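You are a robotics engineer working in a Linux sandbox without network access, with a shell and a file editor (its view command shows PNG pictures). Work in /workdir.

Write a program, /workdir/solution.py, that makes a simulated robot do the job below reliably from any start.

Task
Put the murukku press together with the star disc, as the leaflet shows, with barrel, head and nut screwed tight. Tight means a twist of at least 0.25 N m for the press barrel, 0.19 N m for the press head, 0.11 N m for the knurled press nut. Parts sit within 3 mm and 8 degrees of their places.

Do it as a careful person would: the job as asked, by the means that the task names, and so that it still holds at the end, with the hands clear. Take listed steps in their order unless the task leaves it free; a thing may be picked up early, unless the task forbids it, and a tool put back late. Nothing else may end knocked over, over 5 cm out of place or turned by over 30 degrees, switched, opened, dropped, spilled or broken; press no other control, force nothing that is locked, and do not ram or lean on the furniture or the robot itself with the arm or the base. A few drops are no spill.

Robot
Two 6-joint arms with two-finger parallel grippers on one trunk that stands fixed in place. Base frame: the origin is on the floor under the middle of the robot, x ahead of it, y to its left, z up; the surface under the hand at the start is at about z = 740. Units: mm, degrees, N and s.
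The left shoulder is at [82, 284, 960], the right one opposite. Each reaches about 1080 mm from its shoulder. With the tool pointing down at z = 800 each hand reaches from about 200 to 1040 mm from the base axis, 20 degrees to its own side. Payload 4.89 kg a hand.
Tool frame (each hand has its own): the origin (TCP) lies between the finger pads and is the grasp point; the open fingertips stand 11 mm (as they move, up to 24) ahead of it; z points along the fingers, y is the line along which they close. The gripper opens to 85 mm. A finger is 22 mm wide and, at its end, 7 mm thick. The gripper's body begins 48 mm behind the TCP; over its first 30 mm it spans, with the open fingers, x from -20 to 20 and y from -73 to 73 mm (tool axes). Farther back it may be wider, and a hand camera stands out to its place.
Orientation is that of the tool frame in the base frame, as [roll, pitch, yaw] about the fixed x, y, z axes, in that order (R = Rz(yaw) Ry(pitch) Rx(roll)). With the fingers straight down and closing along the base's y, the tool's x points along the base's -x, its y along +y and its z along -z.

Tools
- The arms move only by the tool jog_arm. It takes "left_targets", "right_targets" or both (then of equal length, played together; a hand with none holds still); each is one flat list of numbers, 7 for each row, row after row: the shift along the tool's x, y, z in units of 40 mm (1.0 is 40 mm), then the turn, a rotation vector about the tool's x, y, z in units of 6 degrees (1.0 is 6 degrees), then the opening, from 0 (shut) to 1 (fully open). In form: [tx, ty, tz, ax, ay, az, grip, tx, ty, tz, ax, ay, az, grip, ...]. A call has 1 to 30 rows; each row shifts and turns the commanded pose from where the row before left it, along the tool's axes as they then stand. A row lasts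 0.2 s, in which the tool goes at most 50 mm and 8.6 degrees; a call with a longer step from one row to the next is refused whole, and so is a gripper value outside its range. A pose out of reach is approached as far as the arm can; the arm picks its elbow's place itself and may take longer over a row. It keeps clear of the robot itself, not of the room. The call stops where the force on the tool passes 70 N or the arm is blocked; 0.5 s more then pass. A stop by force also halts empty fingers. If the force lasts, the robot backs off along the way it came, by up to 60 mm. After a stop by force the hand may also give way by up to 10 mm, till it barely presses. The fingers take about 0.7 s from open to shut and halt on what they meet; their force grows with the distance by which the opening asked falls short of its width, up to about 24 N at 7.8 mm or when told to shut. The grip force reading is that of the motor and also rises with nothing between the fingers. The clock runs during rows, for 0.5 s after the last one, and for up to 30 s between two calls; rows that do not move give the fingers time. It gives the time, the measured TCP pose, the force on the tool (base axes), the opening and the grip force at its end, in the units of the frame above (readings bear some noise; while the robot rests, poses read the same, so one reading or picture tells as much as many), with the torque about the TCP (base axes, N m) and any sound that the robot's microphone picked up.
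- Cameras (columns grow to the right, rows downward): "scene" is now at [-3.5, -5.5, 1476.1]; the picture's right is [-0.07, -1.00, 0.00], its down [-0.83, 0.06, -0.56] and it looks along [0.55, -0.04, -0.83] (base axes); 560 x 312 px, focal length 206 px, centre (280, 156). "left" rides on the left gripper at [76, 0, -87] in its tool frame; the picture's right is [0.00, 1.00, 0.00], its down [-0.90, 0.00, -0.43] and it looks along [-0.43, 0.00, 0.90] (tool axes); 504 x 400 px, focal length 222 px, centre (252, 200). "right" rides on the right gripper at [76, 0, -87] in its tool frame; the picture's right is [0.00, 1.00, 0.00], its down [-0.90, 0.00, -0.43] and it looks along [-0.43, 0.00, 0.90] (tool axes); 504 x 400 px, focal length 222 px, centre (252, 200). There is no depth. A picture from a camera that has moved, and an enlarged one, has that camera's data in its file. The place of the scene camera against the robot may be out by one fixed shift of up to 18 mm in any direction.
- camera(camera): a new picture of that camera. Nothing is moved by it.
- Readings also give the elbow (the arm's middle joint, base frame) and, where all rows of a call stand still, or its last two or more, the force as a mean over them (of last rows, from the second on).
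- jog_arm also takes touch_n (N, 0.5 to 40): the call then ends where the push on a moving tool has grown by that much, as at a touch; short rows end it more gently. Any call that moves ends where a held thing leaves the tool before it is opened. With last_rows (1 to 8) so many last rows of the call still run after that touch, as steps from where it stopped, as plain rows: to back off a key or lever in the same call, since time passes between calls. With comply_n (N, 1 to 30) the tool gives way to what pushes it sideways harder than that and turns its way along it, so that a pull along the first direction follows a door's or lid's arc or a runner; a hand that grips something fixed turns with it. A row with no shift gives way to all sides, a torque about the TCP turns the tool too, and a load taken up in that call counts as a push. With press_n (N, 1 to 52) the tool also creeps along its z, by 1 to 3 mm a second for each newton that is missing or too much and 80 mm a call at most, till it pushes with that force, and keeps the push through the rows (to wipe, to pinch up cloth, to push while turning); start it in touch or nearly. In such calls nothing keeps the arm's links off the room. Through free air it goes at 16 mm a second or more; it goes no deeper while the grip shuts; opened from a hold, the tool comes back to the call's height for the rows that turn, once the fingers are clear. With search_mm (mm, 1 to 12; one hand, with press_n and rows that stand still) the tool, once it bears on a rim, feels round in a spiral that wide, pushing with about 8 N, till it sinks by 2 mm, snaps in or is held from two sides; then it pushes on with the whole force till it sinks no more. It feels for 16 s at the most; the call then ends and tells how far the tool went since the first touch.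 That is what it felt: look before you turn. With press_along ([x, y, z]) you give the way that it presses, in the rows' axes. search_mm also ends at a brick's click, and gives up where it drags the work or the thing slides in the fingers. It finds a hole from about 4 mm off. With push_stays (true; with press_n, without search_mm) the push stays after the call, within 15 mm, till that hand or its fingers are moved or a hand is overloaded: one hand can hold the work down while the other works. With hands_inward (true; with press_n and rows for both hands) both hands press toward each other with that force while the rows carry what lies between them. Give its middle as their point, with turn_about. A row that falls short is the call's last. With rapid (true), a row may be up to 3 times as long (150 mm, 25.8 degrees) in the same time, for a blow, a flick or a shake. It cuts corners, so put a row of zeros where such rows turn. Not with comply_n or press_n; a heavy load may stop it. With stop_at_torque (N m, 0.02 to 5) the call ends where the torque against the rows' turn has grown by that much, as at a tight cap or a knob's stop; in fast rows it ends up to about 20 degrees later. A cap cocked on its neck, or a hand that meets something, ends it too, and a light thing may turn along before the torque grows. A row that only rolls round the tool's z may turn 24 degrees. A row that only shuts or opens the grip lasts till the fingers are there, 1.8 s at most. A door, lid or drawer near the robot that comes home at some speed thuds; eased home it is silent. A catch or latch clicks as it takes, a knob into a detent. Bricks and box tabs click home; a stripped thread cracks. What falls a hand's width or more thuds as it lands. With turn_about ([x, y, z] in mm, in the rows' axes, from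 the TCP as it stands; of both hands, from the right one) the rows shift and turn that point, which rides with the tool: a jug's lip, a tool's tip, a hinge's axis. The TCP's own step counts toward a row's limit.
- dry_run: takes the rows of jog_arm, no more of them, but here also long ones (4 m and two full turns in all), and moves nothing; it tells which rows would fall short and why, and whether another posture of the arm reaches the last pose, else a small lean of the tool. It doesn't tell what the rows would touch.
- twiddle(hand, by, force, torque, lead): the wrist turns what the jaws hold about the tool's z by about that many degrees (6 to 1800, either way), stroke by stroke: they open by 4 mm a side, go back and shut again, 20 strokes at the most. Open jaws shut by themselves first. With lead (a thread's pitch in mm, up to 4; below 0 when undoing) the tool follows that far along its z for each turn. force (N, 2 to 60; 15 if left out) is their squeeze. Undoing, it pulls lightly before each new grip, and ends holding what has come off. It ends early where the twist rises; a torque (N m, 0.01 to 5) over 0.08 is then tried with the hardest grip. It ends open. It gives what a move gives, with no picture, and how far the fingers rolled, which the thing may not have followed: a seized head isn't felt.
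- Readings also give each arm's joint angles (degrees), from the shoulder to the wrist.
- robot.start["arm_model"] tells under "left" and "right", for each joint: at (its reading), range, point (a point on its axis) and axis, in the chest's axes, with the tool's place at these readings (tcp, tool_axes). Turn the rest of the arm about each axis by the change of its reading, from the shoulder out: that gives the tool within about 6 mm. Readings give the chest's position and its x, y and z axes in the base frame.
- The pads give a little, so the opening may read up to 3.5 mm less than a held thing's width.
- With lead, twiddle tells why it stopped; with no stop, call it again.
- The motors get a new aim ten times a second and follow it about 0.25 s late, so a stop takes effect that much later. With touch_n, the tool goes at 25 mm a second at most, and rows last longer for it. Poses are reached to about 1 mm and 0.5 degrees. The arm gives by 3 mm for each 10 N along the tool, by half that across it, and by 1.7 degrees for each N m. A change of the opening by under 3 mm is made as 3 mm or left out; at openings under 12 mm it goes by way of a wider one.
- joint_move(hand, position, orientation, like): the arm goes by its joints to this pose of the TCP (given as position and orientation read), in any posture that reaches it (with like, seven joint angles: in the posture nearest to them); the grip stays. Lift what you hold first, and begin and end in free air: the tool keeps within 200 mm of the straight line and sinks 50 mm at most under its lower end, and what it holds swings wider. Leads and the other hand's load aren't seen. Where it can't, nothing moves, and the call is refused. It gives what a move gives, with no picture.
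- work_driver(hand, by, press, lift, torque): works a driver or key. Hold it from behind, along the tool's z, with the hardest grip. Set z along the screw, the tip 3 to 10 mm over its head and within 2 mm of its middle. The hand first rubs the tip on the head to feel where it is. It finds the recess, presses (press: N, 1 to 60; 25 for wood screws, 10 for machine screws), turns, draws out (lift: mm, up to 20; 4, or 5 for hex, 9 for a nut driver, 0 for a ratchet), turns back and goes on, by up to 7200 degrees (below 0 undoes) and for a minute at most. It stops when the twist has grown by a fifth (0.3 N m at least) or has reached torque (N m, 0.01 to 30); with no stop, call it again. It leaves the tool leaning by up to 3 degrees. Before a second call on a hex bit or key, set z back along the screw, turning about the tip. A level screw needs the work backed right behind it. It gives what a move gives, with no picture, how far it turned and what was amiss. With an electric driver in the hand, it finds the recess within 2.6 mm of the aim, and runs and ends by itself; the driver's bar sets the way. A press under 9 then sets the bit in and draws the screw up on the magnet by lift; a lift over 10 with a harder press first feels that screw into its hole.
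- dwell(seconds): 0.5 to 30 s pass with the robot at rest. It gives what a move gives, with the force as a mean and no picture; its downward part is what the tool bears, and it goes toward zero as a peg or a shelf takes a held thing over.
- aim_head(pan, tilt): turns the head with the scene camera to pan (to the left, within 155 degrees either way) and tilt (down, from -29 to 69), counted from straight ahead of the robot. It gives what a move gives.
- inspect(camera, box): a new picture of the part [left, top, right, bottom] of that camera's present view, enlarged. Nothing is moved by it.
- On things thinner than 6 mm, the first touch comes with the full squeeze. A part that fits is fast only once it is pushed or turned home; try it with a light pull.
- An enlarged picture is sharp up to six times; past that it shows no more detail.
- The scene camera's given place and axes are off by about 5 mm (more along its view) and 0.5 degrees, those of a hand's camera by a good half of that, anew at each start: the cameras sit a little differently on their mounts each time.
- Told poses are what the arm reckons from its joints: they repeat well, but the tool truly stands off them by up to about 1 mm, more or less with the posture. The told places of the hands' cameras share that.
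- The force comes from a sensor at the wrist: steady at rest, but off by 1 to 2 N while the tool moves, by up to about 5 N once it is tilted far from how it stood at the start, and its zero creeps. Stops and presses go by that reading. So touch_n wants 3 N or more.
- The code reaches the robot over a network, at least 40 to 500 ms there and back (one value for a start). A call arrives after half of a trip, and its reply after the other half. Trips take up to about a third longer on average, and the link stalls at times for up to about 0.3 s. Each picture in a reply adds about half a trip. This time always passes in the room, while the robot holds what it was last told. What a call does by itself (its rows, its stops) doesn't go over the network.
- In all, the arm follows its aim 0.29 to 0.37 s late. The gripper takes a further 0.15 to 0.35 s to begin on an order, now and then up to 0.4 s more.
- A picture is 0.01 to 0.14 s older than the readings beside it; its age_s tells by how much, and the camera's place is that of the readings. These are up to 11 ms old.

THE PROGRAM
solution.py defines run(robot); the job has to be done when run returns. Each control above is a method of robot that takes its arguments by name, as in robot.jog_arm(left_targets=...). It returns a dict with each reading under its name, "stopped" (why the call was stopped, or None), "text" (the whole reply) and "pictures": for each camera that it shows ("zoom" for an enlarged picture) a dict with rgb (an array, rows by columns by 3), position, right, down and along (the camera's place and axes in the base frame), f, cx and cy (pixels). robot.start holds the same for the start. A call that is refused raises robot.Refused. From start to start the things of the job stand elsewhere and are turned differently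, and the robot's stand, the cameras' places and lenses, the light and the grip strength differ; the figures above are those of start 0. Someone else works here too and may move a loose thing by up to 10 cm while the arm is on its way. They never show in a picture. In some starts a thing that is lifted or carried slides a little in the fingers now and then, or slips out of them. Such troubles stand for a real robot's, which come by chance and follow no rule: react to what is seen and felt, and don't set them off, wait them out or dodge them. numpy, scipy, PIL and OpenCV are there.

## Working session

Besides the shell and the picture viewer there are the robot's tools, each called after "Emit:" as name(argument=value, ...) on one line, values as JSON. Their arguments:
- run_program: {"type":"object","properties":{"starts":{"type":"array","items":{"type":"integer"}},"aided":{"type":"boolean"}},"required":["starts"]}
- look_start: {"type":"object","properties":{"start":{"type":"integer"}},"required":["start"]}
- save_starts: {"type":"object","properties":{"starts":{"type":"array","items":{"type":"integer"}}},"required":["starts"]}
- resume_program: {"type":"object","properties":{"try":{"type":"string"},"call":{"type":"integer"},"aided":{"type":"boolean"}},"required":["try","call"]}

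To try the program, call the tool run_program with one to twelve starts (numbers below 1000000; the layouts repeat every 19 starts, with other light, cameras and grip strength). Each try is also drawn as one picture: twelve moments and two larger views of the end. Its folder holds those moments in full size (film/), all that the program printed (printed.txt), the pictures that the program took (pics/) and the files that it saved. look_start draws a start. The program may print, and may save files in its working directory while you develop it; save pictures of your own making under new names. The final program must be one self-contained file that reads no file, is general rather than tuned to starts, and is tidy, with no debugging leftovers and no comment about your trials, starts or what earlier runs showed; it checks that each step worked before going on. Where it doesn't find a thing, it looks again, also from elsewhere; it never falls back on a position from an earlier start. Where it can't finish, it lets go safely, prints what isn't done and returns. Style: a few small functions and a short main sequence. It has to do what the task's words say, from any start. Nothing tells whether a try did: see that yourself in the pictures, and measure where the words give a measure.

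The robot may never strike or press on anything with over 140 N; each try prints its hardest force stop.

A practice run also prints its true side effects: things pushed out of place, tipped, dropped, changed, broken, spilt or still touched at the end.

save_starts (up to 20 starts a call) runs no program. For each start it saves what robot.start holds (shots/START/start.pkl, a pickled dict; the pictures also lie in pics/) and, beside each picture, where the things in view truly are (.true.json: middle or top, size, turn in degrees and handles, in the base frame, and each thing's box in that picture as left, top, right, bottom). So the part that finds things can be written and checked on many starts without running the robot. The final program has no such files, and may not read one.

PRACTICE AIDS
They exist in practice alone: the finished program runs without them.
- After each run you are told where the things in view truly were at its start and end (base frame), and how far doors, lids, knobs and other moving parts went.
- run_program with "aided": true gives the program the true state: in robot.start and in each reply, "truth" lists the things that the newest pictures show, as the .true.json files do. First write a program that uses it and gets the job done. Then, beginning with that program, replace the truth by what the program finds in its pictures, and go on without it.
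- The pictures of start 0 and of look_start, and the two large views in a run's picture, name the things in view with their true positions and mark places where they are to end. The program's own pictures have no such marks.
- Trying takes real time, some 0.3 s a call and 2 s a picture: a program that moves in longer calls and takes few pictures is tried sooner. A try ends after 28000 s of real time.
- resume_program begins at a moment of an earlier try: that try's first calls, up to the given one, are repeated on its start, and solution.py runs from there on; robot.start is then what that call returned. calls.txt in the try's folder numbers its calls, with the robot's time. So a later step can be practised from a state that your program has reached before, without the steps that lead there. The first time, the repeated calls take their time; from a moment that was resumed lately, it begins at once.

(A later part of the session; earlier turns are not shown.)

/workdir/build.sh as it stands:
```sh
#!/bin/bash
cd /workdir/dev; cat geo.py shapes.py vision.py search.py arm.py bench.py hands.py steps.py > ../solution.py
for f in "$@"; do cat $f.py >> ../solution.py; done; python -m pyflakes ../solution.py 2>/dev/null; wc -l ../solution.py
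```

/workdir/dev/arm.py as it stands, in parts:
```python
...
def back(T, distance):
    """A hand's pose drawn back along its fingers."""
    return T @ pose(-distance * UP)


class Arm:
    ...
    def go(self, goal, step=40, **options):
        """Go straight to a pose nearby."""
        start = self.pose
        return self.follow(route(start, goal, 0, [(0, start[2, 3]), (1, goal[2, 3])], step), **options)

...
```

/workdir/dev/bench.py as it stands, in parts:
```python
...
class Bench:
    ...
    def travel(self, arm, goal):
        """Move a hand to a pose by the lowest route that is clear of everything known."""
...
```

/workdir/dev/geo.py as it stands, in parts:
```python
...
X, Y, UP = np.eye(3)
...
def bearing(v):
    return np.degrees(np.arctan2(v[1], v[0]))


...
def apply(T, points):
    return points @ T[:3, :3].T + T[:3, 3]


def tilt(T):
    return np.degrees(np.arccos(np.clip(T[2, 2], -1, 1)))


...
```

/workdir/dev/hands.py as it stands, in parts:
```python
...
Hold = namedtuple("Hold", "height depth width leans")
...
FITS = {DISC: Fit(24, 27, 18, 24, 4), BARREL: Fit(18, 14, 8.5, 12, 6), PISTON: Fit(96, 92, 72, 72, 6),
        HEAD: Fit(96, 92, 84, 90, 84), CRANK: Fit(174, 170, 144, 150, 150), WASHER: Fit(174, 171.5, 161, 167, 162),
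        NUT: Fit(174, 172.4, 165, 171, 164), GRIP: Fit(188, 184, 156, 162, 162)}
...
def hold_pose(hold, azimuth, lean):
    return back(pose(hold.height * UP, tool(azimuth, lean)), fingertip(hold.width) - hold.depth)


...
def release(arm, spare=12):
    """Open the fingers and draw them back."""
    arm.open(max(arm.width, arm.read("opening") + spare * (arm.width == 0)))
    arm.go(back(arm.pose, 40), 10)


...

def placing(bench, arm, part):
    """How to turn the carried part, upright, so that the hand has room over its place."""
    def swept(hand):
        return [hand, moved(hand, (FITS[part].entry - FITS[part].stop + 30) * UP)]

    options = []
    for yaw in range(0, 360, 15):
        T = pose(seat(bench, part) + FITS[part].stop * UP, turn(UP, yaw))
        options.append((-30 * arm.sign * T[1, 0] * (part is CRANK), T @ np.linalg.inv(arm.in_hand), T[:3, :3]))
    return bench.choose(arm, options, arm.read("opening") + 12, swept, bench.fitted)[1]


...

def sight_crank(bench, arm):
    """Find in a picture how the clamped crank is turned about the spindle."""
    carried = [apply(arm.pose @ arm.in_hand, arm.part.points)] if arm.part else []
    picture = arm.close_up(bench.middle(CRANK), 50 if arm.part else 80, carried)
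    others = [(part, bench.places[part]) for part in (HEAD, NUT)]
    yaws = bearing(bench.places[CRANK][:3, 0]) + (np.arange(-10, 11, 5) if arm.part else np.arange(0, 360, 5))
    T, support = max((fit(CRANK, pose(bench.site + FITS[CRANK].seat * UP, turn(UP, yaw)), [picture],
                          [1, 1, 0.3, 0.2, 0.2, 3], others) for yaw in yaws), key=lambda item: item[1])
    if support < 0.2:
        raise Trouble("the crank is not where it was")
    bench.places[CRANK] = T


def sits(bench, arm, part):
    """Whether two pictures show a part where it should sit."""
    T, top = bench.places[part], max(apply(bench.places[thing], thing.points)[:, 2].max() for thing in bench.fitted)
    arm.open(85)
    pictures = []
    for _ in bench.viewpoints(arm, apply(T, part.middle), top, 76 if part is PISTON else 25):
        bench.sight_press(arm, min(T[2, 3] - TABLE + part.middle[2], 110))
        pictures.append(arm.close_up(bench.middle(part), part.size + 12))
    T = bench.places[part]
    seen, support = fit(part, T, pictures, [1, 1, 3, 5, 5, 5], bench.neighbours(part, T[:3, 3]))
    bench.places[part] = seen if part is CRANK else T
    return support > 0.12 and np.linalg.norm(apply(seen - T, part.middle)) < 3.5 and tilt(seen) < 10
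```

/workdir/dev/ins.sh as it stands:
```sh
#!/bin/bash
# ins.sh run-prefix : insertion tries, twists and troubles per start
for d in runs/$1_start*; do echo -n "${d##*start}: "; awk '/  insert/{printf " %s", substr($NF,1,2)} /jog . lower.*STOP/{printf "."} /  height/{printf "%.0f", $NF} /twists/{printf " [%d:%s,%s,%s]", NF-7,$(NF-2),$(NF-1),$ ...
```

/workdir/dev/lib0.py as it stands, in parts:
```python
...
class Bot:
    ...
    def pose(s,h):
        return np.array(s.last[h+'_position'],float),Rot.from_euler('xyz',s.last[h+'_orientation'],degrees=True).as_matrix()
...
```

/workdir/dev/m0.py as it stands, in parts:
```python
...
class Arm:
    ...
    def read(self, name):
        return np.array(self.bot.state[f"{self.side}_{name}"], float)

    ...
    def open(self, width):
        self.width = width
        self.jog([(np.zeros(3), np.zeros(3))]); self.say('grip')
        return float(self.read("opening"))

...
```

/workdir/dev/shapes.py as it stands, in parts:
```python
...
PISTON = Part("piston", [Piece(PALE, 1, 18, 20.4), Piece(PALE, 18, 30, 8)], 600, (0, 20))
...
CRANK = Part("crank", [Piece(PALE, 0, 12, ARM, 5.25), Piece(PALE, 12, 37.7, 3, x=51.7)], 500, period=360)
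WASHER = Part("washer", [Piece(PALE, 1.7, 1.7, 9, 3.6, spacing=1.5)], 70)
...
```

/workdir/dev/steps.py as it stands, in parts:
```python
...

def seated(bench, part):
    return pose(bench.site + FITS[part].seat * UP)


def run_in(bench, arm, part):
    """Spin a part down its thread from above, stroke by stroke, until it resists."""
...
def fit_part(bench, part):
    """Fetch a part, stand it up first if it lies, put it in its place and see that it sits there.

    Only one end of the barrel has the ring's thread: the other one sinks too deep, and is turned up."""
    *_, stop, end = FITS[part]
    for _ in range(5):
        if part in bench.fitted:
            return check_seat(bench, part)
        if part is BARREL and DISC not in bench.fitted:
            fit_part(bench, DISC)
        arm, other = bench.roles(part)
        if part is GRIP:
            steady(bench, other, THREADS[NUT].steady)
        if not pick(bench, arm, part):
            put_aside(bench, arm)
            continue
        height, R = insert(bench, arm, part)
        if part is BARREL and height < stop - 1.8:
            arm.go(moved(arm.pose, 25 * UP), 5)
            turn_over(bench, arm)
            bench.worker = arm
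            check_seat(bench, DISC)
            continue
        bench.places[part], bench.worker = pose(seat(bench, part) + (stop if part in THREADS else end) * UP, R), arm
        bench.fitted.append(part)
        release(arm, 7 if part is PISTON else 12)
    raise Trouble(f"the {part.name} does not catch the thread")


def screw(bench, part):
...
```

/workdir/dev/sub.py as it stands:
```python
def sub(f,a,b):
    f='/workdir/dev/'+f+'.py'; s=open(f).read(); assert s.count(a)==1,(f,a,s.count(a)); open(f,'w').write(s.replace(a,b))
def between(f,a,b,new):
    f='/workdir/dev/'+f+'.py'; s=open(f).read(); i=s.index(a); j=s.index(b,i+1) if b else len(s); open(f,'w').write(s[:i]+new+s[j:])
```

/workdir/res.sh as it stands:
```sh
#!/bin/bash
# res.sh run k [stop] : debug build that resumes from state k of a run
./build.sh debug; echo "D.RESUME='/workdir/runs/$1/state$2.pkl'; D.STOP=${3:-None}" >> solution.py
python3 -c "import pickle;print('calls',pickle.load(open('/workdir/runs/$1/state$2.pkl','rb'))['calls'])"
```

```bash
cd /workdir && for f in runs/0{34,38,42,43,44,45,47}_start*/log.txt; do grep -H -B3 "slipped out" $f | grep "jog\|slipped" | cut -c6-220;  grep -A14 "slipped out" $f | grep "look" | head -8 | cut -c1-150; done
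```

```text
034_start22/log.txt-[ 142 #107]      jog l insert [419.1  43.7 825.5] F [-0.6  0.  -0.5] Tz 0.01 op 24.3 q7 38 STOP row 7 (left hand): the held thing left the tool; the comman 
034_start22/log.txt:[ 145 #108] !!! fit_part (star disc): the star disc slipped out of the fingers
[ 185 #151]    search13 look star disc 0.70 [395.2  91.7 749.9] est-true [-0.8  0.7  0.9] tilt 1.7/0
038_start22/log.txt-[1505 #1103]      jog r insert [ 465.  -280.3  950.6] F [-0.2 -1.   0.1] Tz 0.01 op 0.0 q7 1 STOP row 11 (right hand): the held thing left the tool; the comm heard: thud
038_start22/log.txt:[1505 #1103] !!! fit_part (grip): the grip slipped out of the fingers
[1545 #1139]    search138 look grip 0.67 [ 459.3 -313.1  763.3] est-true [ 0.3 -1.1  1.3] tilt 0.6/0
042_start25/log.txt-[ 797 #571]      jog r insert [ 494.9 -128.6  970.5] F [ 0.7  0.4 -0.1] Tz 0.01 op 0.0 q7 48 STOP row 29 (right hand): the held thing left the tool; the comm heard: thud
042_start25/log.txt:[ 797 #571] !!! fit_part (crank): the crank slipped out of the fingers
[ 815 #595]    search84 look crank 0.54 [ 479.7 -154.3  759.1] est-true [-1.3 -0.3  0.1] tilt 2.0/0
043_start35/log.txt-[ 300 #218]      jog l set_down [497.5 -52.4 807. ] F [ 1.3 -1.2  7.3] Tz -0.10 op 29.7 q7 52 STOP row 15 (left hand): the held thing left the tool; the comma 
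043_start35/log.txt:[ 300 #218] !!! fit_part (barrel): the barrel slipped out of the fingers
043_start35/log.txt-[ 391 #288]      jog r insert [474.2  35.6 875.9] F [0.6 0.3 0.7] Tz 0.01 op 26.5 q7 35 STOP row 5 (right hand): the held thing left the tool; the comma 
043_start35/log.txt:[ 391 #288] !!! fit_part (barrel): the barrel slipped out of the fingers
043_start35/log.txt-[ 825 #575]      jog l insert [458.3 120.1 910.9] F [-0.7  1.1  1.2] Tz -0.01 op 0.0 q7 -52 STOP row 6 (left hand): the held thing left the tool; the comman 
043_start35/log.txt:[ 825 #575] !!! fit_part (piston): the piston slipped out of the fingers
043_start35/log.txt-[1635 #1202]      jog l pick [434.5 133.6 805.1] F [0.2 0.6 0.4] Tz -0.01 op 0.0 q7 6 STOP row 3 (left hand): the held thing left the tool; the comman 
043_start35/log.txt:[1635 #1202] !!! fit_part (nut): the nut slipped out of the fingers
[ 332 #245]    search33 look barrel 0.45 [484.5 -61.4 763.8] est-true [-0.5 -0.4 -0.2] tilt 90.6/90
[ 421 #314]    search40 look barrel 0.37 [523.  -11.5 759.6] est-true [ 2.   0.5 -4.4] tilt 85.1/90
[ 854 #603]    search79 look piston 0.64 [406.   57.6 755. ] est-true [-0.  -0.4  0. ] tilt 0.7/0
[1658 #1222]    search212 look nut 0.45 [429.4 127.7 754.3] est-true [-2.6 -1.3  5.3] tilt 5.8/158
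043_start36/log.txt-[ 164 #117]      jog l set_down [572.6 -16.2 795.9] F [-0.6  0.   0.1] Tz 0.01 op 2.0 q7 29 STOP row 4 (left hand): the held thing left the tool; the comman 
043_start36/log.txt:[ 164 #117] !!! set_ring (ring): the ring slipped out of the fingers
043_start36/log.txt-[ 427 #321]      jog l set_down [572.9 206.5 860.4] F [-0.3  0.8  0.2] Tz -0.02 op 0.0 q7 -83 STOP row 4 (left hand): the held thing left the tool; the comman 
043_start36/log.txt:[ 427 #321] !!! fit_part (barrel): the barrel slipped out of the fingers
[ 175 #135]    search12 look ring 0.65 [526.9  30.6 751.6] est-true [-3.1 -0.4  2.6] tilt 1.2/0
[ 454 #345]    search37 look barrel 0.50 [581.1 260.3 772.3] est-true [ 0.1 -0.7  0.3] tilt 90.5/90
045_start22/log.txt-[ 214 #112]      jog l drop [404.7  73.6 826.4] F [-0.5  3.3  1.6] Tz 0.29 op 13.7 q7 -2 STOP row 2 (left hand): the held thing left the tool; the comman 
045_start22/log.txt:[ 214 #112] TROUBLE the star disc slipped out of the fingers
045_start22/log.txt-[ 270 #174]      jog l insert [428.9 -24.  829.8] F [-0.1 -0.8  0.5] Tz 0.04 op 4.9 q7 84 STOP row 8 (left hand): the held thing left the tool; the comman 
045_start22/log.txt:[ 270 #174] TROUBLE the star disc slipped out of the fingers
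[ 226 #130]    search5 look star disc 0.75 [405.7  94.1 749.5] est-true [-0.3  0.1  0.5] tilt 1.8/0
[ 283 #192]    search12 look star disc 0.74 [404.1 -16.1 741.6] est-true [ 0.1 -0.1  0.6] tilt 1.0/0
047_start44/log.txt-[ 634 #447]      jog l pick [449.1 278.4 814.7] F [-1.6  0.7 -0.2] Tz -0.16 op 46.0 q7 -79 STOP row 3 (left hand): the held thing left the tool; the comman 
047_start44/log.txt:[ 634 #447] !!! fit_part (head): the head slipped out of the fingers
[ 658 #471]    search68 look head 0.42 [437.2 241.1 764.9] est-true [ 0.2  0.1 -0.1] tilt 109.4/109
```

```bash
cd /workdir && python3 - <<'E'
exec(open('dev/sub.py').read())
sub('hands','''def sight_crank(bench, arm):''','''def push_crank(bench, arm):
    """Push down a crank that has caught on the spindle, with a fingertip on either side of the stud."""
    hand = seated(bench, CRANK) @ hold_pose(Hold(12, 0, 12, ()), bearing(arm.pose[:3, 0]), 0)
    arm.open(12)
    bench.travel(arm, back(hand, 20))
    arm.go(back(hand, -4), 1, touch_n=6)
    arm.go(back(hand, 40), 10)


def sight_crank(bench, arm):''')
sub('steps','''def seated(bench, part):
    return pose(bench.site + FITS[part].seat * UP)


''','')
sub('hands','''def placing(bench, arm, part):''','''def seated(bench, part):
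    return pose(bench.site + FITS[part].seat * UP)


def placing(bench, arm, part):''')
sub('steps','''        release(arm, 7 if part is PISTON else 12)
''','''        release(arm, 7 if part is PISTON else 12)
        if part is CRANK and height > stop + 4:
            push_crank(bench, arm)
''')
sub('hands','''    return support > 0.12 and np.linalg.norm(apply(seen - T, part.middle)) < 3.5 and tilt(seen) < 10''',
'''    play = [3.5, 3.5, 8 if part is WASHER else 3.5]  # the nut takes a washer down the stud
    return support > 0.12 and np.linalg.norm(apply(seen - T, part.middle) / play) < 1 and tilt(seen) < 10''')
E
./res.sh 047_start40 7 8
```

```text
1380 ../solution.py
calls 452
```

Emit:
resume_program(try="047_start40", call=452, aided=true)

```text
start 40: the program ran to its end; ended at 858 s after 105 calls; force stops 0; side effects: none; picture: runs/048_start40/film.png
truly, at the start (base frame, mm): press ring middle [678.0, 42.0, 749.0], turned -92.0 degrees; star disc middle [590.0, 293.0, 758.0], turned 89.0 degrees; press piston middle [832.0, 175.0, 761.0], turned 91.0 degrees; press crank middle [712.0, -311.0, 767.0], turned 124.0 degrees; press washer middle [679.0, 241.0, 757.0], turned 89.0 degrees; crank grip middle [529.0, -321.0, 762.0], turned -76.0 degrees; press barrel middle [769.0, 300.0, 772.0], turned -34.0 degrees; press head middle [687.0, 341.0, 765.0], turned -41.0 degrees; knurled press nut middle [625.0, -342.0, 757.0], turned 163.0 degrees; sieve disc middle [588.0, 203.0, 758.0], turned 89.0 degrees; press disc board middle [675.0, 291.0, 748.0], turned -91.0 degrees; ribbon disc middle [593.0, 383.0, 758.0], turned 89.0 degrees; press crank board middle [673.0, -319.0, 744.0], turned -106.0 degrees; murukku press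 leaflet middle [968.0, 188.0, 873.0], turned -90.0 degrees
truly, at the end (base frame, mm): press ring middle [722.0, 46.0, 749.0], turned 22.0 degrees; star disc middle [722.0, 46.0, 745.0], turned -156.0 degrees; press piston middle [722.0, 47.0, 761.0], turned 32.0 degrees; press crank middle [729.0, 22.0, 907.0], turned -74.0 degrees; press washer middle [722.0, 46.0, 905.0], turned 87.0 degrees; crank grip middle [529.0, -321.0, 762.0], turned -76.0 degrees; press barrel middle [722.0, 46.0, 791.0], turned -80.0 degrees; press head middle [722.0, 46.0, 869.0], turned 103.0 degrees; knurled press nut middle [625.0, -342.0, 757.0], turned 163.0 degrees; ribbon disc middle [593.0, 383.0, 758.0], turned 89.0 degrees; sieve disc middle [588.0, 203.0, 758.0], turned 89.0 degrees; press crank board middle [673.0, -319.0, 744.0], turned -106.0 degrees; press disc board middle [675.0, 291.0, 748.0], turned -91.0 degrees
Not done: fit_part (nut), screw (nut), fit_part (grip)
```

```bash
cd /workdir; cut -c1-190 runs/048_start40/log.txt | grep -v update
```

```text
[   0 #452] STEP 7 fit_part crank cpu 1
[   0 #452]   pick right crank
[ 732 #455]    MOVED press crank [712.0, -311.0, 767.0] -> [769.0, -335.0, 767.0] tilt 0
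[ 742 #468]    search1 look crank 0.52 [ 767.8 -334.1  768.5] est-true [-1.2  0.9  1.5] tilt 0.3/0
[ 742 #472]    choose [ 780.  -355.3  776.1] az -60 lean 0
[ 752 #475]    fit2 pick crank sup 0.63 shift [ 0.7  0.  -1.4] turn 0.9 est-true [-0.5  0.9  0.1] tilt 0.9/0
[ 752 #475]    fit3 pick crank sup 0.68 shift [ 0.5 -0.3  0.8] turn 0.7 est-true [-0.   0.6  0.9] tilt 0.6/0
[ 759 #478]      grip r [ 781.1 -355.7  774.9] op 22.1 f 35.2 F [ 0.4 -0.5  0.2]
[ 761 #479]   insert right crank
[ 761 #481]    choose [722.3  46.4 916.4] az 105 lean -1
[ 770 #484]    fit4 sight_part crank sup 0.58 shift [ 0.1  0.1 -0.2] turn 1.5 est-true [ 0.3 -0.6  1.5] tilt 1.4/4
[ 770 #485]    fit5 sight_press press sup 0.55 shift [-0.   0.5 -0. ] turn 0.0 est-true [0.2 0.2]
[ 772 #487]    fit6 sight_part crank sup 0.61 shift [-0.2  0.   0.1] turn 1.8 est-true [-0.4 -0.1  2.1] tilt 1.7/2
[ 772 #488]    fit7 sight_press press sup 0.55 shift [ 0.  -0.3  0. ] turn 0.1 est-true [ 0.3 -0.1]
[ 782 #491]      jog r lower 3 [722.3  47.5 916.7] F [ 0.2 -0.4  0.4] Tz -0.02 op 22.1 q7 102 STOP row 29 (right hand): the force on the tool changed by as mu 
[ 782 #491]    height 151.7
[ 784 #492]      let go r [722.3  47.5 916.7] op 34.6
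[ 785 #493]   sits right crank
[ 792 #498]    fit8 sight_press press sup 0.55 shift [-0.5 -0.2 -0. ] turn 0.0 est-true [-0.1 -0.5]
[ 794 #501]    fit9 sight_press press sup 0.51 shift [0.  0.3 0. ] turn 0.1 est-true [-0.1 -0.1]
[ 794 #502]    fit10 sits crank sup 0.58 shift [ 0.2 -1.8 -0.5] turn 6.4 est-true [-0.5 -0.4  1.4] tilt 6.4/8
[ 794 #502]   truth he [ 0.  0. 84.] t0 cr [  7.  -25.  148.2] t8
[ 794 #502] STEP 8 fit_part washer cpu 5
[ 799 #504]   pick left washer
[ 806 #513]    search11 look washer 0.70 [678.9 240.2 757.6] est-true [-0.1 -0.8  0.6] tilt 0.8/0
[ 806 #517]    choose [678.9 240.1 774.5] az 180 lean 0
[ 811 #520]    fit12 pick washer sup 0.70 shift [ 0.   0.1 -0.1] turn 0.3 est-true [-0.1 -0.8  0.5] tilt 0.3/0
[ 811 #520]    fit13 pick washer sup 0.66 shift [-0.   0.2 -0.1] turn 0.0 est-true [-0.1 -0.6  0.5] tilt 0.3/0
[ 818 #523]      grip l [678.6 239.9 774.5] op 17.9 f 36.1 F [ 0.3 -0.1 -0.1]
[ 820 #524]   insert left washer
[ 820 #526]    choose [721.5  45.8 925.6] az -180 lean -0
[ 823 #528]    fit14 sight_part washer sup 0.64 shift [0.4 0.2 0.3] turn 1.2 est-true [0.2 0.3 0.6] tilt 1.2/0
[ 823 #529]    fit15 sight_press press sup 0.54 shift [ 0.  -0.1 -0.1] turn 0.0 est-true [ 0.  -0.2]
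[ 829 #532]      jog l lower 3 [721.3  49.9 933.1] F [0.  0.2 0.4] Tz 0.02 op 17.9 q7 19 STOP row 6 (left hand): the force on the tool changed by as much 
[ 830 #534]    fit16 sight_part washer sup 0.60 shift [ 0.1 -0.1  0.1] turn 0.1 est-true [ 0.4 -0.2 -0. ] tilt 0.4/1
[ 830 #535]    fit17 sight_press press sup 0.55 shift [-0.2  0.  -0.1] turn 0.0 est-true [-0.2 -0.2]
[ 835 #538]      jog l lower 3 [721.3  45.7 931.2] F [ 0.5 -0.1 -0.1] Tz 0.02 op 17.9 q7 20 STOP row 8 (left hand): the force on the tool changed by as much 
[ 837 #540]    fit18 sight_part washer sup 0.61 shift [ 0.1 -0.3  0. ] turn 0.1 est-true [ 0.7 -0.3 -0.3] tilt 0.4/1
[ 837 #541]    fit19 sight_press press sup 0.54 shift [ 0.1  0.  -0.1] turn 0.0 est-true [-0.1 -0.1]
[ 843 #544]      jog l lower 3 [721.7  46.6 927.3] F [-0.2  0.2  0.2] Tz 0.03 op 17.9 q7 20 STOP row 12 (left hand): the force on the tool changed by as muc 
[ 843 #544]    height 168.3
[ 844 #545]      let go l [720.5  46.5 927.6] op 29.4
[ 846 #546]   sits left washer
[ 850 #551]    fit20 sight_press press sup 0.54 shift [ 0.1 -0.2 -0. ] turn 0.0 est-true [-0.  -0.3]
[ 853 #554]    fit21 sight_press press sup 0.54 shift [-0.2  0.1  0. ] turn 0.0 est-true [-0.2 -0.1]
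[ 853 #555]    fit22 sits washer sup 0.60 shift [0.2 0.3 2. ] turn 5.0 est-true [0.  0.1 0.7] tilt 5.0/7
[ 853 #555]   truth cr [  7.  -24.  148.2] t7 wa [  0.    0.  163.3] t7
[ 853 #555] STEP 99 withdraw ring cpu 9
[ 858 #557]   truth cr [  7.  -24.  148.2] t7 wa [  0.    0.  163.3] t7
[ 858 #557] !!! Not done: fit_part (nut), screw (nut), fit_part (grip)
```

```bash
cd /workdir; ./build.sh debug && free -m | head -2; rm -rf runs/04[0-7]*/pics
```

```text
1380 ../solution.py
               total        used        free      shared  buff/cache   available
Mem:            3984         317        3684          13         213        3667
```

Emit:
run_program(starts=[45,46,47,48,49,50,51,52], aided=true)

```text
start 45: the program ran to its end; ended at 1485 s after 861 calls; force stops 0; side effects: none; picture: runs/049_start45/film.png
truly, at the start (base frame, mm): press ring middle [485.0, -46.0, 749.0], turned 12.0 degrees; star disc middle [345.0, 235.0, 758.0], turned 90.0 degrees; press piston middle [452.0, 82.0, 760.0], turned 3.0 degrees; press crank middle [483.0, -454.0, 759.0], turned 16.0 degrees; press washer middle [435.0, 185.0, 757.0], turned 90.0 degrees; crank grip middle [410.0, -283.0, 762.0], turned 105.0 degrees; press barrel middle [563.0, 208.0, 772.0], turned -108.0 degrees; press head middle [476.0, 340.0, 765.0], turned 93.0 degrees; knurled press nut middle [342.0, -279.0, 757.0], turned -144.0 degrees; murukku press leaflet middle [754.0, 163.0, 873.0], turned -91.0 degrees; press disc board middle [430.0, 235.0, 748.0], turned -90.0 degrees; press crank board middle [446.0, -325.0, 744.0], turned -93.0 degrees; ribbon disc middle [345.0, 325.0, 758.0], turned 90.0 degrees; towel middle [698.0, -214.0, 763.0], its own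 corners [[757.0, -232.0, 741.0], [728.0, -309.0, 741.0], [728.0, -298.0, 750.0], [732.0, -98.0, 741.0]], 23% lying open; sieve disc middle [345.0, 145.0, 758.0], turned 90.0 degrees
truly, at the end (base frame, mm): press ring middle [480.0, -12.0, 749.0], turned -62.0 degrees; star disc middle [479.0, -13.0, 745.0], turned 16.0 degrees; press piston middle [479.0, -13.0, 761.0], turned -144.0 degrees; press crank middle [482.0, -36.0, 909.0], turned -86.0 degrees; press washer middle [480.0, -12.0, 903.0], turned -158.0 degrees; crank grip middle [484.0, -64.0, 916.0], turned 101.0 degrees; press barrel middle [480.0, -12.0, 791.0], turned -73.0 degrees; press head middle [480.0, -12.0, 869.0], turned -109.0 degrees; knurled press nut middle [480.0, -12.0, 914.0], turned 107.0 degrees; press crank board middle [446.0, -325.0, 744.0], turned -93.0 degrees; press disc board middle [430.0, 235.0, 748.0], turned -90.0 degrees; ribbon disc middle [345.0, 325.0, 758.0], turned 90.0 degrees; sieve disc middle [345.0, 145.0, 758.0], turned 90.0 degrees; towel middle [698.0, -214.0, 763.0], its own corners [[757.0, -232.0, 741.0], [728.0, -309.0, 741.0], [728.0, -298.0, 750.0], [732.0, -98.0, 741.0]], 23% lying open; murukku press leaflet middle [754.0, 163.0, 873.0], turned -91.0 degrees
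Done.

start 46: the program ran to its end; ended at 716 s after 506 calls; force stops 0; side effects: none; picture: runs/049_start46/film.png
truly, at the start (base frame, mm): press ring middle [514.0, -28.0, 749.0], turned -117.0 degrees; star disc middle [362.0, 282.0, 758.0], turned 93.0 degrees; press piston middle [517.0, 190.0, 763.0], turned 0.0 degrees; press crank middle [371.0, -410.0, 759.0], turned -74.0 degrees; crank grip middle [420.0, -323.0, 762.0], turned -67.0 degrees; press barrel middle [576.0, 335.0, 772.0], turned 129.0 degrees; press head middle [469.0, 364.0, 765.0], turned 116.0 degrees; knurled press nut middle [490.0, -315.0, 757.0], turned -71.0 degrees; murukku press leaflet middle [762.0, 199.0, 873.0], turned -93.0 degrees; towel middle [748.0, -164.0, 763.0], its own corners [[807.0, -182.0, 741.0], [778.0, -259.0, 741.0], [778.0, -248.0, 750.0], [782.0, -48.0, 741.0]], 23% lying open; press disc board middle [446.0, 286.0, 748.0], turned -87.0 degrees; press crank board middle [463.0, -321.0, 744.0], turned -108.0 degrees; sieve disc middle [366.0, 192.0, 758.0], turned 93.0 degrees; ribbon disc middle [357.0, 372.0, 758.0], turned 93.0 degrees
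truly, at the end (base frame, mm): press ring middle [495.0, 33.0, 749.0], turned -81.0 degrees; press piston middle [494.0, 34.0, 761.0], turned -123.0 degrees; press crank middle [371.0, -410.0, 759.0], turned -74.0 degrees; press washer middle [454.0, 236.0, 757.0], turned 93.0 degrees; crank grip middle [420.0, -323.0, 762.0], turned -67.0 degrees; press barrel middle [495.0, 33.0, 791.0], turned 116.0 degrees; press head middle [495.0, 33.0, 869.0], turned 10.0 degrees; knurled press nut middle [490.0, -315.0, 757.0], turned -71.0 degrees
fit_part (crank): the right arm was stopped: stopped in row 4 (right hand): the arm was blocked (forearm on something outside); the commanded pose is now the measured one
fit_part (crank): the right arm was stopped: stopped in row 4 (right hand): the arm was blocked (forearm on something outside); the commanded pose is now the measured one
fit_part (crank): the left hand has no clear way
fit_part (crank): the left hand has no clear way
fit_part (crank): the left hand has no clear way
withdraw (ring): the left hand has no clear way
withdraw (ring): the left hand has no clear way
withdraw (ring): the left hand has no clear way
withdraw (ring): the left hand has no clear way
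withdraw (ring): the left hand has no clear way
Not done: fit_part (crank), fit_part (washer), fit_part (nut), screw (nut), fit_part (grip)

start 47: the program ran to its end; ended at 1573 s after 979 calls; force stops 0; side effects: none; picture: runs/049_start47/film.png
truly, at the start (base frame, mm): press ring middle [397.0, -209.0, 749.0], turned -29.0 degrees; star disc middle [327.0, 142.0, 758.0], turned 86.0 degrees; press piston middle [555.0, 273.0, 761.0], turned 131.0 degrees; press crank middle [266.0, -374.0, 764.0], turned -125.0 degrees; crank grip middle [595.0, -509.0, 754.0], turned -82.0 degrees; press barrel middle [495.0, 112.0, 772.0], turned 130.0 degrees; press head middle [410.0, 220.0, 765.0], turned 161.0 degrees; knurled press nut middle [528.0, -526.0, 749.0], turned 37.0 degrees; murukku press leaflet middle [771.0, 42.0, 873.0], turned -95.0 degrees; towel middle [698.0, -314.0, 763.0], its own corners [[757.0, -331.0, 741.0], [728.0, -408.0, 741.0], [728.0, -398.0, 750.0], [732.0, -197.0, 741.0]], 23% lying open; press crank board middle [433.0, -392.0, 744.0], turned -85.0 degrees; press disc board middle [412.0, 136.0, 748.0], turned -94.0 degrees; sieve disc middle [321.0, 52.0, 758.0], turned 86.0 degrees; ribbon disc middle [333.0, 232.0, 758.0], turned 86.0 degrees
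truly, at the end (base frame, mm): press ring middle [451.0, -104.0, 749.0], turned 2.0 degrees; press piston middle [450.0, -103.0, 761.0], turned 154.0 degrees; press crank middle [455.0, -127.0, 909.0], turned -81.0 degrees; crank grip middle [459.0, -154.0, 916.0], turned -81.0 degrees; press barrel middle [451.0, -104.0, 791.0], turned 85.0 degrees; press head middle [451.0, -104.0, 869.0], turned -177.0 degrees; knurled press nut middle [451.0, -104.0, 914.0], turned -77.0 degrees; press crank board middle [433.0, -392.0, 744.0], turned -85.0 degrees; press disc board middle [412.0, 136.0, 748.0], turned -94.0 degrees; ribbon disc middle [333.0, 232.0, 758.0], turned 86.0 degrees; sieve disc middle [321.0, 52.0, 758.0], turned 86.0 degrees; towel middle [698.0, -314.0, 763.0], its own corners [[757.0, -331.0, 741.0], [728.0, -408.0, 741.0], [728.0, -398.0, 750.0], [732.0, -197.0, 741.0]], 23% lying open; murukku press leaflet middle [771.0, 42.0, 873.0], turned -95.0 degrees
fit_part (barrel): the barrel slipped out of the fingers
fit_part (crank): the crank slipped out of the fingers
fit_part (crank): the crank slipped out of the fingers
Done.

start 48: the program ran to its end; ended at 1201 s after 748 calls; force stops 0; side effects: none; picture: runs/049_start48/film.png
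truly, at the start (base frame, mm): press ring middle [517.0, -47.0, 749.0], turned 132.0 degrees; star disc middle [395.0, 285.0, 758.0], turned 90.0 degrees; press piston middle [604.0, 185.0, 763.0], turned 110.0 degrees; press crank middle [513.0, -333.0, 767.0], turned -84.0 degrees; press washer middle [485.0, 235.0, 757.0], turned 90.0 degrees; crank grip middle [636.0, -339.0, 754.0], turned -153.0 degrees; press barrel middle [600.0, 260.0, 772.0], turned -166.0 degrees; press head middle [504.0, 347.0, 765.0], turned -36.0 degrees; knurled press nut middle [399.0, -275.0, 757.0], turned 97.0 degrees; towel middle [748.0, -164.0, 763.0], its own corners [[807.0, -182.0, 741.0], [778.0, -259.0, 741.0], [778.0, -248.0, 750.0], [782.0, -48.0, 741.0]], 23% lying open; press crank board middle [457.0, -293.0, 744.0], turned -70.0 degrees; murukku press leaflet middle [782.0, 201.0, 873.0], turned -90.0 degrees; press disc board middle [480.0, 285.0, 748.0], turned -90.0 degrees; ribbon disc middle [395.0, 375.0, 758.0], turned 90.0 degrees
truly, at the end (base frame, mm): press ring middle [521.0, 42.0, 749.0], turned 96.0 degrees; press piston middle [520.0, 41.0, 761.0], turned -93.0 degrees; press crank middle [522.0, 18.0, 909.0], turned -87.0 degrees; press washer middle [521.0, 42.0, 903.0], turned 157.0 degrees; crank grip middle [524.0, -9.0, 916.0], turned -152.0 degrees; press barrel middle [521.0, 42.0, 791.0], turned 27.0 degrees; press head middle [521.0, 42.0, 869.0], turned -46.0 degrees; knurled press nut middle [521.0, 42.0, 914.0], turned -18.0 degrees; press crank board middle [457.0, -293.0, 744.0], turned -70.0 degrees; press disc board middle [480.0, 285.0, 748.0], turned -90.0 degrees; ribbon disc middle [395.0, 375.0, 758.0], turned 90.0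 degrees; sieve disc middle [395.0, 195.0, 758.0], turned 90.0 degrees; towel middle [748.0, -164.0, 763.0], its own corners [[807.0, -182.0, 741.0], [778.0, -259.0, 741.0], [778.0, -248.0, 750.0], [782.0, -48.0, 741.0]], 23% lying open; murukku press leaflet middle [782.0, 201.0, 873.0], turned -90.0 degrees
Done.

start 49: the program ran to its end; ended at 1223 s after 859 calls; force stops 0; side effects: none; picture: runs/049_start49/film.png
truly, at the start (base frame, mm): press ring middle [586.0, -10.0, 749.0], turned 24.0 degrees; star disc middle [433.0, 284.0, 758.0], turned 92.0 degrees; press piston middle [631.0, 142.0, 761.0], turned -135.0 degrees; press crank middle [468.0, -228.0, 766.0], turned -124.0 degrees; press washer middle [524.0, 237.0, 757.0], turned 92.0 degrees; crank grip middle [506.0, -335.0, 762.0], turned -106.0 degrees; press barrel middle [616.0, 345.0, 772.0], turned -42.0 degrees; press head middle [520.0, 310.0, 765.0], turned 97.0 degrees; knurled press nut middle [673.0, -378.0, 757.0], turned 126.0 degrees; murukku press leaflet middle [827.0, 217.0, 873.0], turned -93.0 degrees; press disc board middle [518.0, 287.0, 748.0], turned -88.0 degrees; towel middle [798.0, -164.0, 763.0], its own corners [[857.0, -182.0, 741.0], [828.0, -259.0, 741.0], [828.0, -248.0, 750.0], [832.0, -48.0, 741.0]], 23% lying open; ribbon disc middle [431.0, 374.0, 758.0], turned 92.0 degrees; sieve disc middle [435.0, 194.0, 758.0], turned 92.0 degrees; press crank board middle [532.0, -307.0, 744.0], turned -95.0 degrees
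truly, at the end (base frame, mm): press ring middle [562.0, 33.0, 749.0], turned 85.0 degrees; press piston middle [562.0, 32.0, 761.0], turned -149.0 degrees; press crank middle [567.0, 10.0, 909.0], turned -77.0 degrees; press washer middle [562.0, 33.0, 903.0], turned -174.0 degrees; crank grip middle [573.0, -17.0, 916.0], turned -107.0 degrees; press barrel middle [562.0, 33.0, 791.0], turned 41.0 degrees; press head middle [562.0, 33.0, 869.0], turned 52.0 degrees; knurled press nut middle [562.0, 33.0, 914.0], turned 1.0 degrees; ribbon disc middle [431.0, 374.0, 758.0], turned 92.0 degrees; press crank board middle [532.0, -307.0, 744.0], turned -95.0 degrees; press disc board middle [518.0, 287.0, 748.0], turned -88.0 degrees; sieve disc middle [435.0, 194.0, 758.0], turned 92.0 degrees; towel middle [798.0, -164.0, 763.0], its own corners [[857.0, -182.0, 741.0], [828.0, -259.0, 741.0], [828.0, -248.0, 750.0], [832.0, -48.0, 741.0]], 23% lying open; murukku press leaflet middle [827.0, 217.0, 873.0], turned -93.0 degrees
Done.

start 50: the program ran to its end; ended at 1398 s after 859 calls; force stops 0; side effects: none; picture: runs/049_start50/film.png
truly, at the start (base frame, mm): press ring middle [453.0, -60.0, 749.0], turned 29.0 degrees; star disc middle [386.0, 242.0, 758.0], turned 94.0 degrees; press piston middle [621.0, 124.0, 763.0], turned -18.0 degrees; press crank middle [327.0, -341.0, 767.0], turned 173.0 degrees; press washer middle [479.0, 198.0, 757.0], turned 94.0 degrees; crank grip middle [636.0, -318.0, 754.0], turned -178.0 degrees; press barrel middle [543.0, 253.0, 772.0], turned -70.0 degrees; press head middle [465.0, 333.0, 793.0], turned 94.0 degrees; knurled press nut middle [426.0, -321.0, 757.0], turned 127.0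 degrees; murukku press leaflet middle [783.0, 205.0, 873.0], turned -92.0 degrees; press disc board middle [470.0, 248.0, 748.0], turned -86.0 degrees; press crank board middle [468.0, -291.0, 744.0], turned -91.0 degrees; ribbon disc middle [379.0, 332.0, 758.0], turned 94.0 degrees; towel middle [748.0, -214.0, 763.0], its own corners [[807.0, -232.0, 741.0], [778.0, -309.0, 741.0], [778.0, -298.0, 750.0], [782.0, -98.0, 741.0]], 23% lying open; sieve disc middle [392.0, 152.0, 758.0], turned 94.0 degrees
truly, at the end (base frame, mm): press ring middle [514.0, -9.0, 749.0], turned 26.0 degrees; press piston middle [514.0, -9.0, 761.0], turned -133.0 degrees; press crank middle [514.0, -33.0, 909.0], turned -89.0 degrees; press washer middle [514.0, -9.0, 903.0], turned 151.0 degrees; crank grip middle [515.0, -61.0, 916.0], turned 179.0 degrees; press barrel middle [514.0, -9.0, 791.0], turned 132.0 degrees; press head middle [514.0, -9.0, 869.0], turned -23.0 degrees; knurled press nut middle [514.0, -9.0, 914.0], turned 15.0 degrees; press crank board middle [468.0, -291.0, 744.0], turned -91.0 degrees; press disc board middle [470.0, 248.0, 748.0], turned -86.0 degrees; ribbon disc middle [379.0, 332.0, 758.0], turned 94.0 degrees; sieve disc middle [392.0, 152.0, 758.0], turned 94.0 degrees; towel middle [748.0, -214.0, 763.0], its own corners [[807.0, -232.0, 741.0], [778.0, -309.0, 741.0], [778.0, -298.0, 750.0], [782.0, -98.0, 741.0]], 23% lying open; murukku press leaflet middle [783.0, 205.0, 873.0], turned -92.0 degrees
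fit_part (crank): the crank slipped out of the fingers
fit_part (grip): the grip slipped out of the fingers
fit_part (grip): the grip is not where it was seen
Done.

start 51: the program ran to its end; ended at 1164 s after 848 calls; force stops 0; side effects: none; picture: runs/049_start51/film.png
truly, at the start (base frame, mm): press ring middle [604.0, -110.0, 749.0], turned -99.0 degrees; star disc middle [445.0, 185.0, 758.0], turned 90.0 degrees; press piston middle [660.0, 292.0, 763.0], turned -9.0 degrees; press crank middle [534.0, -349.0, 767.0], turned -120.0 degrees; press washer middle [535.0, 135.0, 757.0], turned 90.0 degrees; crank grip middle [649.0, -409.0, 762.0], turned -148.0 degrees; press barrel middle [669.0, 172.0, 772.0], turned 174.0 degrees; press head middle [351.0, 154.0, 761.0], turned -176.0 degrees; knurled press nut middle [432.0, -360.0, 757.0], turned 164.0 degrees; towel middle [798.0, -264.0, 763.0], its own corners [[857.0, -281.0, 741.0], [828.0, -358.0, 741.0], [828.0, -347.0, 750.0], [832.0, -147.0, 741.0]], 23% lying open; press crank board middle [510.0, -364.0, 744.0], turned -92.0 degrees; ribbon disc middle [445.0, 275.0, 758.0], turned 90.0 degrees; press disc board middle [530.0, 185.0, 748.0], turned -90.0 degrees; sieve disc middle [445.0, 95.0, 758.0], turned 90.0 degrees; murukku press leaflet middle [834.0, 129.0, 873.0], turned -86.0 degrees
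truly, at the end (base frame, mm): press ring middle [578.0, -62.0, 749.0], turned 112.0 degrees; star disc middle [577.0, -63.0, 745.0], turned -60.0 degrees; press piston middle [578.0, -62.0, 761.0], turned 35.0 degrees; press crank middle [579.0, -86.0, 909.0], turned -87.0 degrees; press washer middle [578.0, -61.0, 903.0], turned 165.0 degrees; crank grip middle [581.0, -114.0, 916.0], turned -138.0 degrees; press barrel middle [578.0, -62.0, 791.0], turned -117.0 degrees; press head middle [578.0, -62.0, 869.0], turned 125.0 degrees; knurled press nut middle [578.0, -62.0, 914.0], turned 55.0 degrees; ribbon disc middle [445.0, 275.0, 758.0], turned 90.0 degrees; press crank board middle [510.0, -364.0, 744.0], turned -92.0 degrees; press disc board middle [530.0, 185.0, 748.0], turned -90.0 degrees; sieve disc middle [445.0, 95.0, 758.0], turned 90.0 degrees; towel middle [798.0, -264.0, 763.0], its own corners [[857.0, -281.0, 741.0], [828.0, -358.0, 741.0], [828.0, -347.0, 750.0], [832.0, -147.0, 741.0]], 23% lying open; murukku press leaflet middle [834.0, 129.0, 873.0], turned -86.0 degrees
Done.

start 52: the program ran to its end; ended at 1194 s after 864 calls; force stops 0; side effects: none; picture: runs/049_start52/film.png
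truly, at the start (base frame, mm): press ring middle [628.0, -52.0, 749.0], turned 51.0 degrees; star disc middle [595.0, 285.0, 758.0], turned 90.0 degrees; press piston middle [731.0, 159.0, 763.0], turned 123.0 degrees; press crank middle [661.0, -266.0, 767.0], turned 116.0 degrees; press washer middle [685.0, 235.0, 757.0], turned 90.0 degrees; crank grip middle [763.0, -275.0, 762.0], turned 89.0 degrees; press barrel middle [801.0, 329.0, 772.0], turned 151.0 degrees; press head middle [661.0, 339.0, 765.0], turned 104.0 degrees; press crank board middle [702.0, -247.0, 744.0], turned -105.0 degrees; ribbon disc middle [595.0, 375.0, 758.0], turned 90.0 degrees; press disc board middle [680.0, 285.0, 748.0], turned -90.0 degrees; sieve disc middle [595.0, 195.0, 758.0], turned 90.0 degrees; towel middle [948.0, -164.0, 763.0], its own corners [[1007.0, -182.0, 741.0], [978.0, -259.0, 741.0], [978.0, -248.0, 750.0], [982.0, -48.0, 741.0]], 23% lying open; murukku press leaflet middle [1001.0, 195.0, 873.0], turned -82.0 degrees
truly, at the end (base frame, mm): press ring middle [727.0, 33.0, 749.0], turned 81.0 degrees; star disc middle [726.0, 32.0, 745.0], turned 120.0 degrees; press piston middle [727.0, 32.0, 761.0], turned -90.0 degrees; press crank middle [730.0, 9.0, 909.0], turned -83.0 degrees; press washer middle [727.0, 33.0, 903.0], turned -149.0 degrees; crank grip middle [733.0, -18.0, 916.0], turned 89.0 degrees; press barrel middle [727.0, 33.0, 791.0], turned 155.0 degrees; press head middle [727.0, 33.0, 869.0], turned -74.0 degrees; knurled press nut middle [727.0, 33.0, 913.0], turned 126.0 degrees; ribbon disc middle [595.0, 375.0, 758.0], turned 90.0 degrees; sieve disc middle [595.0, 195.0, 758.0], turned 90.0 degrees; press disc board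 middle [680.0, 285.0, 748.0], turned -90.0 degrees; press crank board middle [702.0, -247.0, 744.0], turned -105.0 degrees
set_ring (ring): the ring has been moved
Done.
```

```bash
cd /workdir; dev/ins.sh 049 | grep -v "MOVED press barrel\|MOVED press head"; sed -n '/STEP 7/,$p' runs/049_start46/log.txt | cut -c1-260 | head -40; grep -h -A3 "push_crank" runs/049*/log.txt | cut -c1-160
```

```text
45:  di.24 ba8 FLIP ba..12 [2:0.01,0.01,0.01] [2:0.28,0.39,0.49] pi72 he.89 [2:0.06,0.06,0.08] [5:-0.23,-0.24,-0.27] cr.152 wa....167 nu...171 [1:0.00,0.00,0.00] [-1:0.13,0.18,0.15] gr.174 !
    > Done.
46:  di.24 ba.12 [2:0.00,0.01,0.01] [1:0.41,0.22,0.45] pi71 he.90 [2:0.38,0.41,0.38] [4:0.04,-0.01,-0.05] LEANT LEANT ! LEANT LEANT ! ! ! ! ! ! ! ! ! !
    > fit_part (crank): the right arm was stopped: stopped in row 4 (right hand): the arm was blocked (forearm on something outside); the commanded pose is now the measured one
    > fit_part (crank): the right arm was stopped: stopped in row 4 (right hand): the arm was blocked (forearm on something outside); the commanded pose is now the measured one
    > fit_part (crank): the left hand has no clear way
    > fit_part (crank): the left hand has no clear way
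    > fit_part (crank): the left hand has no clear way
    > withdraw (ring): the left hand has no clear way
    > withdraw (ring): the left hand has no clear way
    > withdraw (ring): the left hand has no clear way
    > withdraw (ring): the left hand has no clear way
    > withdraw (ring): the left hand has no clear way
    > Not done: fit_part (crank), fit_part (washer), fit_part (nut), screw (nut), fit_part (grip)
47:  di.24 ba9 FLIP ! ba.13 [2:-0.01,-0.02,-0.01] [2:0.28,0.42,0.54] pi72 he.89 [2:0.21,0.16,0.08] [4:-0.17,-0.24,-0.19] cr ! ! cr.151 wa....167 nu..170 [1:-0.02,-0.01,-0.01] [-1:0.13,0.14,0.22] gr.162 !
    > fit_part (barrel): the barrel slipped out of the fingers
    > fit_part (crank): the crank slipped out of the fingers
    > fit_part (crank): the crank slipped out of the fingers
    > Done.
48:  di.24 ba.12 [2:0.00,0.00,0.00] [1:0.27,0.44,0.59] pi72 he.89 [2:0.32,0.31,0.34] [3:0.03,-0.06,-0.09] cr.151 wa..167 nu...170 [1:-0.03,-0.03,-0.02] [0:0.08,0.18,0.22] gr.162 !
    > Done.
49:  di.24 ba9 FLIP ba.12 [2:0.02,0.03,0.03] [0:0.44,0.53,0.58] pi71 he.89 [2:0.08,0.08,0.06] [2:-0.22,-0.25,-0.28] cr.151 wa...167 nu....172 [1:0.01,0.01,0.01] [-1:0.13,0.16,0.17] gr.162 !
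    > Done.
50:  di.24 ba.12 [2:0.01,0.00,0.00] [0:0.33,0.33,0.61] pi72 he.90 [2:0.10,0.13,0.10] [4:-0.21,-0.26,-0.27] cr ! cr.152 wa..167 nu...170 [1:-0.03,-0.03,-0.03] [1:0.06,0.13,0.20] gr ! ! gr.163 !
    > fit_part (crank): the crank slipped out of the fingers
    > fit_part (grip): the grip slipped out of the fingers
    > fit_part (grip): the grip is not where it was seen
    > Done.
51:  di.24 ba8 FLIP ba.12 [2:0.02,0.01,0.01] [0:0.39,0.39,0.53] pi72 he.89 [2:0.24,0.25,0.23] [3:0.07,-0.20,-0.17] cr.151 wa..168 nu...170 [1:-0.01,-0.00,0.01] [-1:0.13,0.15,0.17] gr.162 !
    > Done.
52:  ! di.25 ba8 FLIP ba..13 [2:0.03,0.02,0.01] [2:0.37,0.48,0.34] pi72 he.89 [2:0.01,-0.01,-0.04] [6:-0.29,-0.32,-0.46] cr.151 wa..167 nu..171 [1:-0.00,0.01,-0.00] [0:0.12,0.18,0.20] gr.162 !
       [  60 #42]    MOVED press ring [628.0, -52.0, 749.0] -> [606.0, -104.0, 749.0] tilt 0
    > set_ring (ring): the ring has been moved
    > Done.
[ 654 #454] STEP 7 fit_part crank cpu 71
[ 654 #454]   pick right crank
[ 662 #460]      jog r viewpoints [ 396.1 -420.6  824.5] F [ 0.2 -0.2 -1. ] Tz 0.02 op 84.8 q7 -24 STOP row 4 (right hand): the arm was blocked (forearm on somethi the right forearm leant on something, up to 24 N | stops so far: 1
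[ 662 #460] !!! fit_part (crank): the right arm was stopped: stopped in row 4 (right hand): the arm was blocked (forearm on something outside); the commanded pose is now the measured one
[ 666 #463]      jog r viewpoints [518.9   4.5 974.9] F [ 0.4 -1.1 -0.2] Tz 0.01 op 84.8 q7 31  stops so far: 1
[ 668 #465]      jog r viewpoints [518.7  64.3 975.1] F [ 0.2 -0.1 -0.1] Tz 0.01 op 85.2 q7 35  stops so far: 1
[ 668 #466]    search67 find_press press 0.44 [494.4  34.4 826.2] 
[ 668 #466]   pick right crank
[ 672 #469]      jog r viewpoints [ 396.4 -377.2  829.2] F [ 0.9 -0.3 -0.3] Tz 0.01 op 84.8 q7 -16  stops so far: 1
[ 675 #472]      jog r viewpoints [ 395.3 -420.2  824.3] F [-0.1 -0.7 -0.4] Tz 0.02 op 84.8 q7 -24 STOP row 4 (right hand): the arm was blocked (forearm on somethi the right forearm leant on something, up to 25 N | stops so far: 2
[ 675 #472] !!! fit_part (crank): the right arm was stopped: stopped in row 4 (right hand): the arm was blocked (forearm on something outside); the commanded pose is now the measured one
[ 680 #475]      jog r viewpoints [518.5   5.4 975.1] F [-0.3 -0.8 -0.3] Tz -0.01 op 84.8 q7 31  stops so far: 2
[ 681 #477]      jog r viewpoints [518.7  63.7 974.8] F [ 0.6 -0.3 -0.5] Tz 0.01 op 84.8 q7 35  stops so far: 2
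[ 681 #478]    search68 find_press press 0.46 [494.2  34.3 826.7] 
[ 681 #478]   survey
[ 683 #479]      jog l g [480.9 346.9 836.7] F [-0.2  0.   0. ] Tz 0.02 op 85.2 q7 -8  stops so far: 2
[ 686 #480]      jog l survey [ 670.1  215.9 1020.2] F [-0.1 -0.1  0.3] Tz 0.02 op 85.2 q7 7  stops so far: 2
[ 689 #483]      jog l survey [ 580.3  164.7 1019.7] F [-0.3 -0.1 -0.1] Tz 0.02 op 85.2 q7 13  stops so far: 2
[ 689 #485] !!! fit_part (crank): the left hand has no clear way
[ 689 #485]      let go l [ 580.3  164.7 1019.7] op 85.2
[ 692 #486]      jog l release [ 576.4  164.2 1060.4] F [ 0.   0.1 -0.3] Tz -0.01 op 85.2 q7 13  stops so far: 2
[ 692 #486]      let go r [518.7  63.6 974.9] op 84.8
[ 693 #487]      jog r release [ 518.8   63.4 1014.9] F [ 0.1 -0.1 -0.4] Tz 0.00 op 84.8 q7 35  stops so far: 2
[ 693 #488] !!! fit_part (crank): the left hand has no clear way
[ 693 #488]      let go l [ 576.7  164.2 1060.3] op 85.2
[ 695 #489]      jog l release [ 572.8  164.9 1099.8] F [ 0.  -0.3 -0.5] Tz 0.01 op 85.2 q7 13  stops so far: 2
[ 695 #489]      let go r [ 518.7   63.4 1014.7] op 84.8
[ 697 #490]      jog r release [ 518.6   63.3 1054.9] F [ 0.2 -1.  -0.6] Tz 0.00 op 84.8 q7 35  stops so far: 2
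[ 697 #491] !!! fit_part (crank): the left hand has no clear way
[ 697 #491]   truth pi [-1.   1.   5.5] t0 he [ 0.  0. 84.] t0
[ 697 #491] STEP 99 withdraw ring cpu 74
[ 697 #491]      let go l [ 572.8  164.9 1099.4] op 85.2
[ 699 #492]      jog l release [ 569.1  164.5 1139.6] F [-0.2  0.  -0.5] Tz 0.00 op 85.2 q7 13  stops so far: 2
[ 699 #492]      let go r [ 518.6   63.3 1054.9] op 84.8
[ 701 #493]      jog r release [ 518.5   63.2 1095. ] F [-0.4 -0.1 -0.8] Tz 0.00 op 84.8 q7 35  stops so far: 2
[ 701 #494] !!! withdraw (ring): the left hand has no clear way
[ 701 #494]      let go l [ 569.2  164.4 1139.5] op 85.2
[ 703 #495]      jog l release [ 565.5  165.1 1179.6] F [-0.1 -0.1 -0.4] Tz 0.02 op 85.2 q7 13  stops so far: 2
[ 703 #495]      let go r [ 518.5   63.2 1094.9] op 84.8
[ 704 #496]      jog r release [ 518.2   63.5 1134.9] F [ 0.  -0.7 -0.9] Tz -0.01 op 84.8 q7 35  stops so far: 2
```

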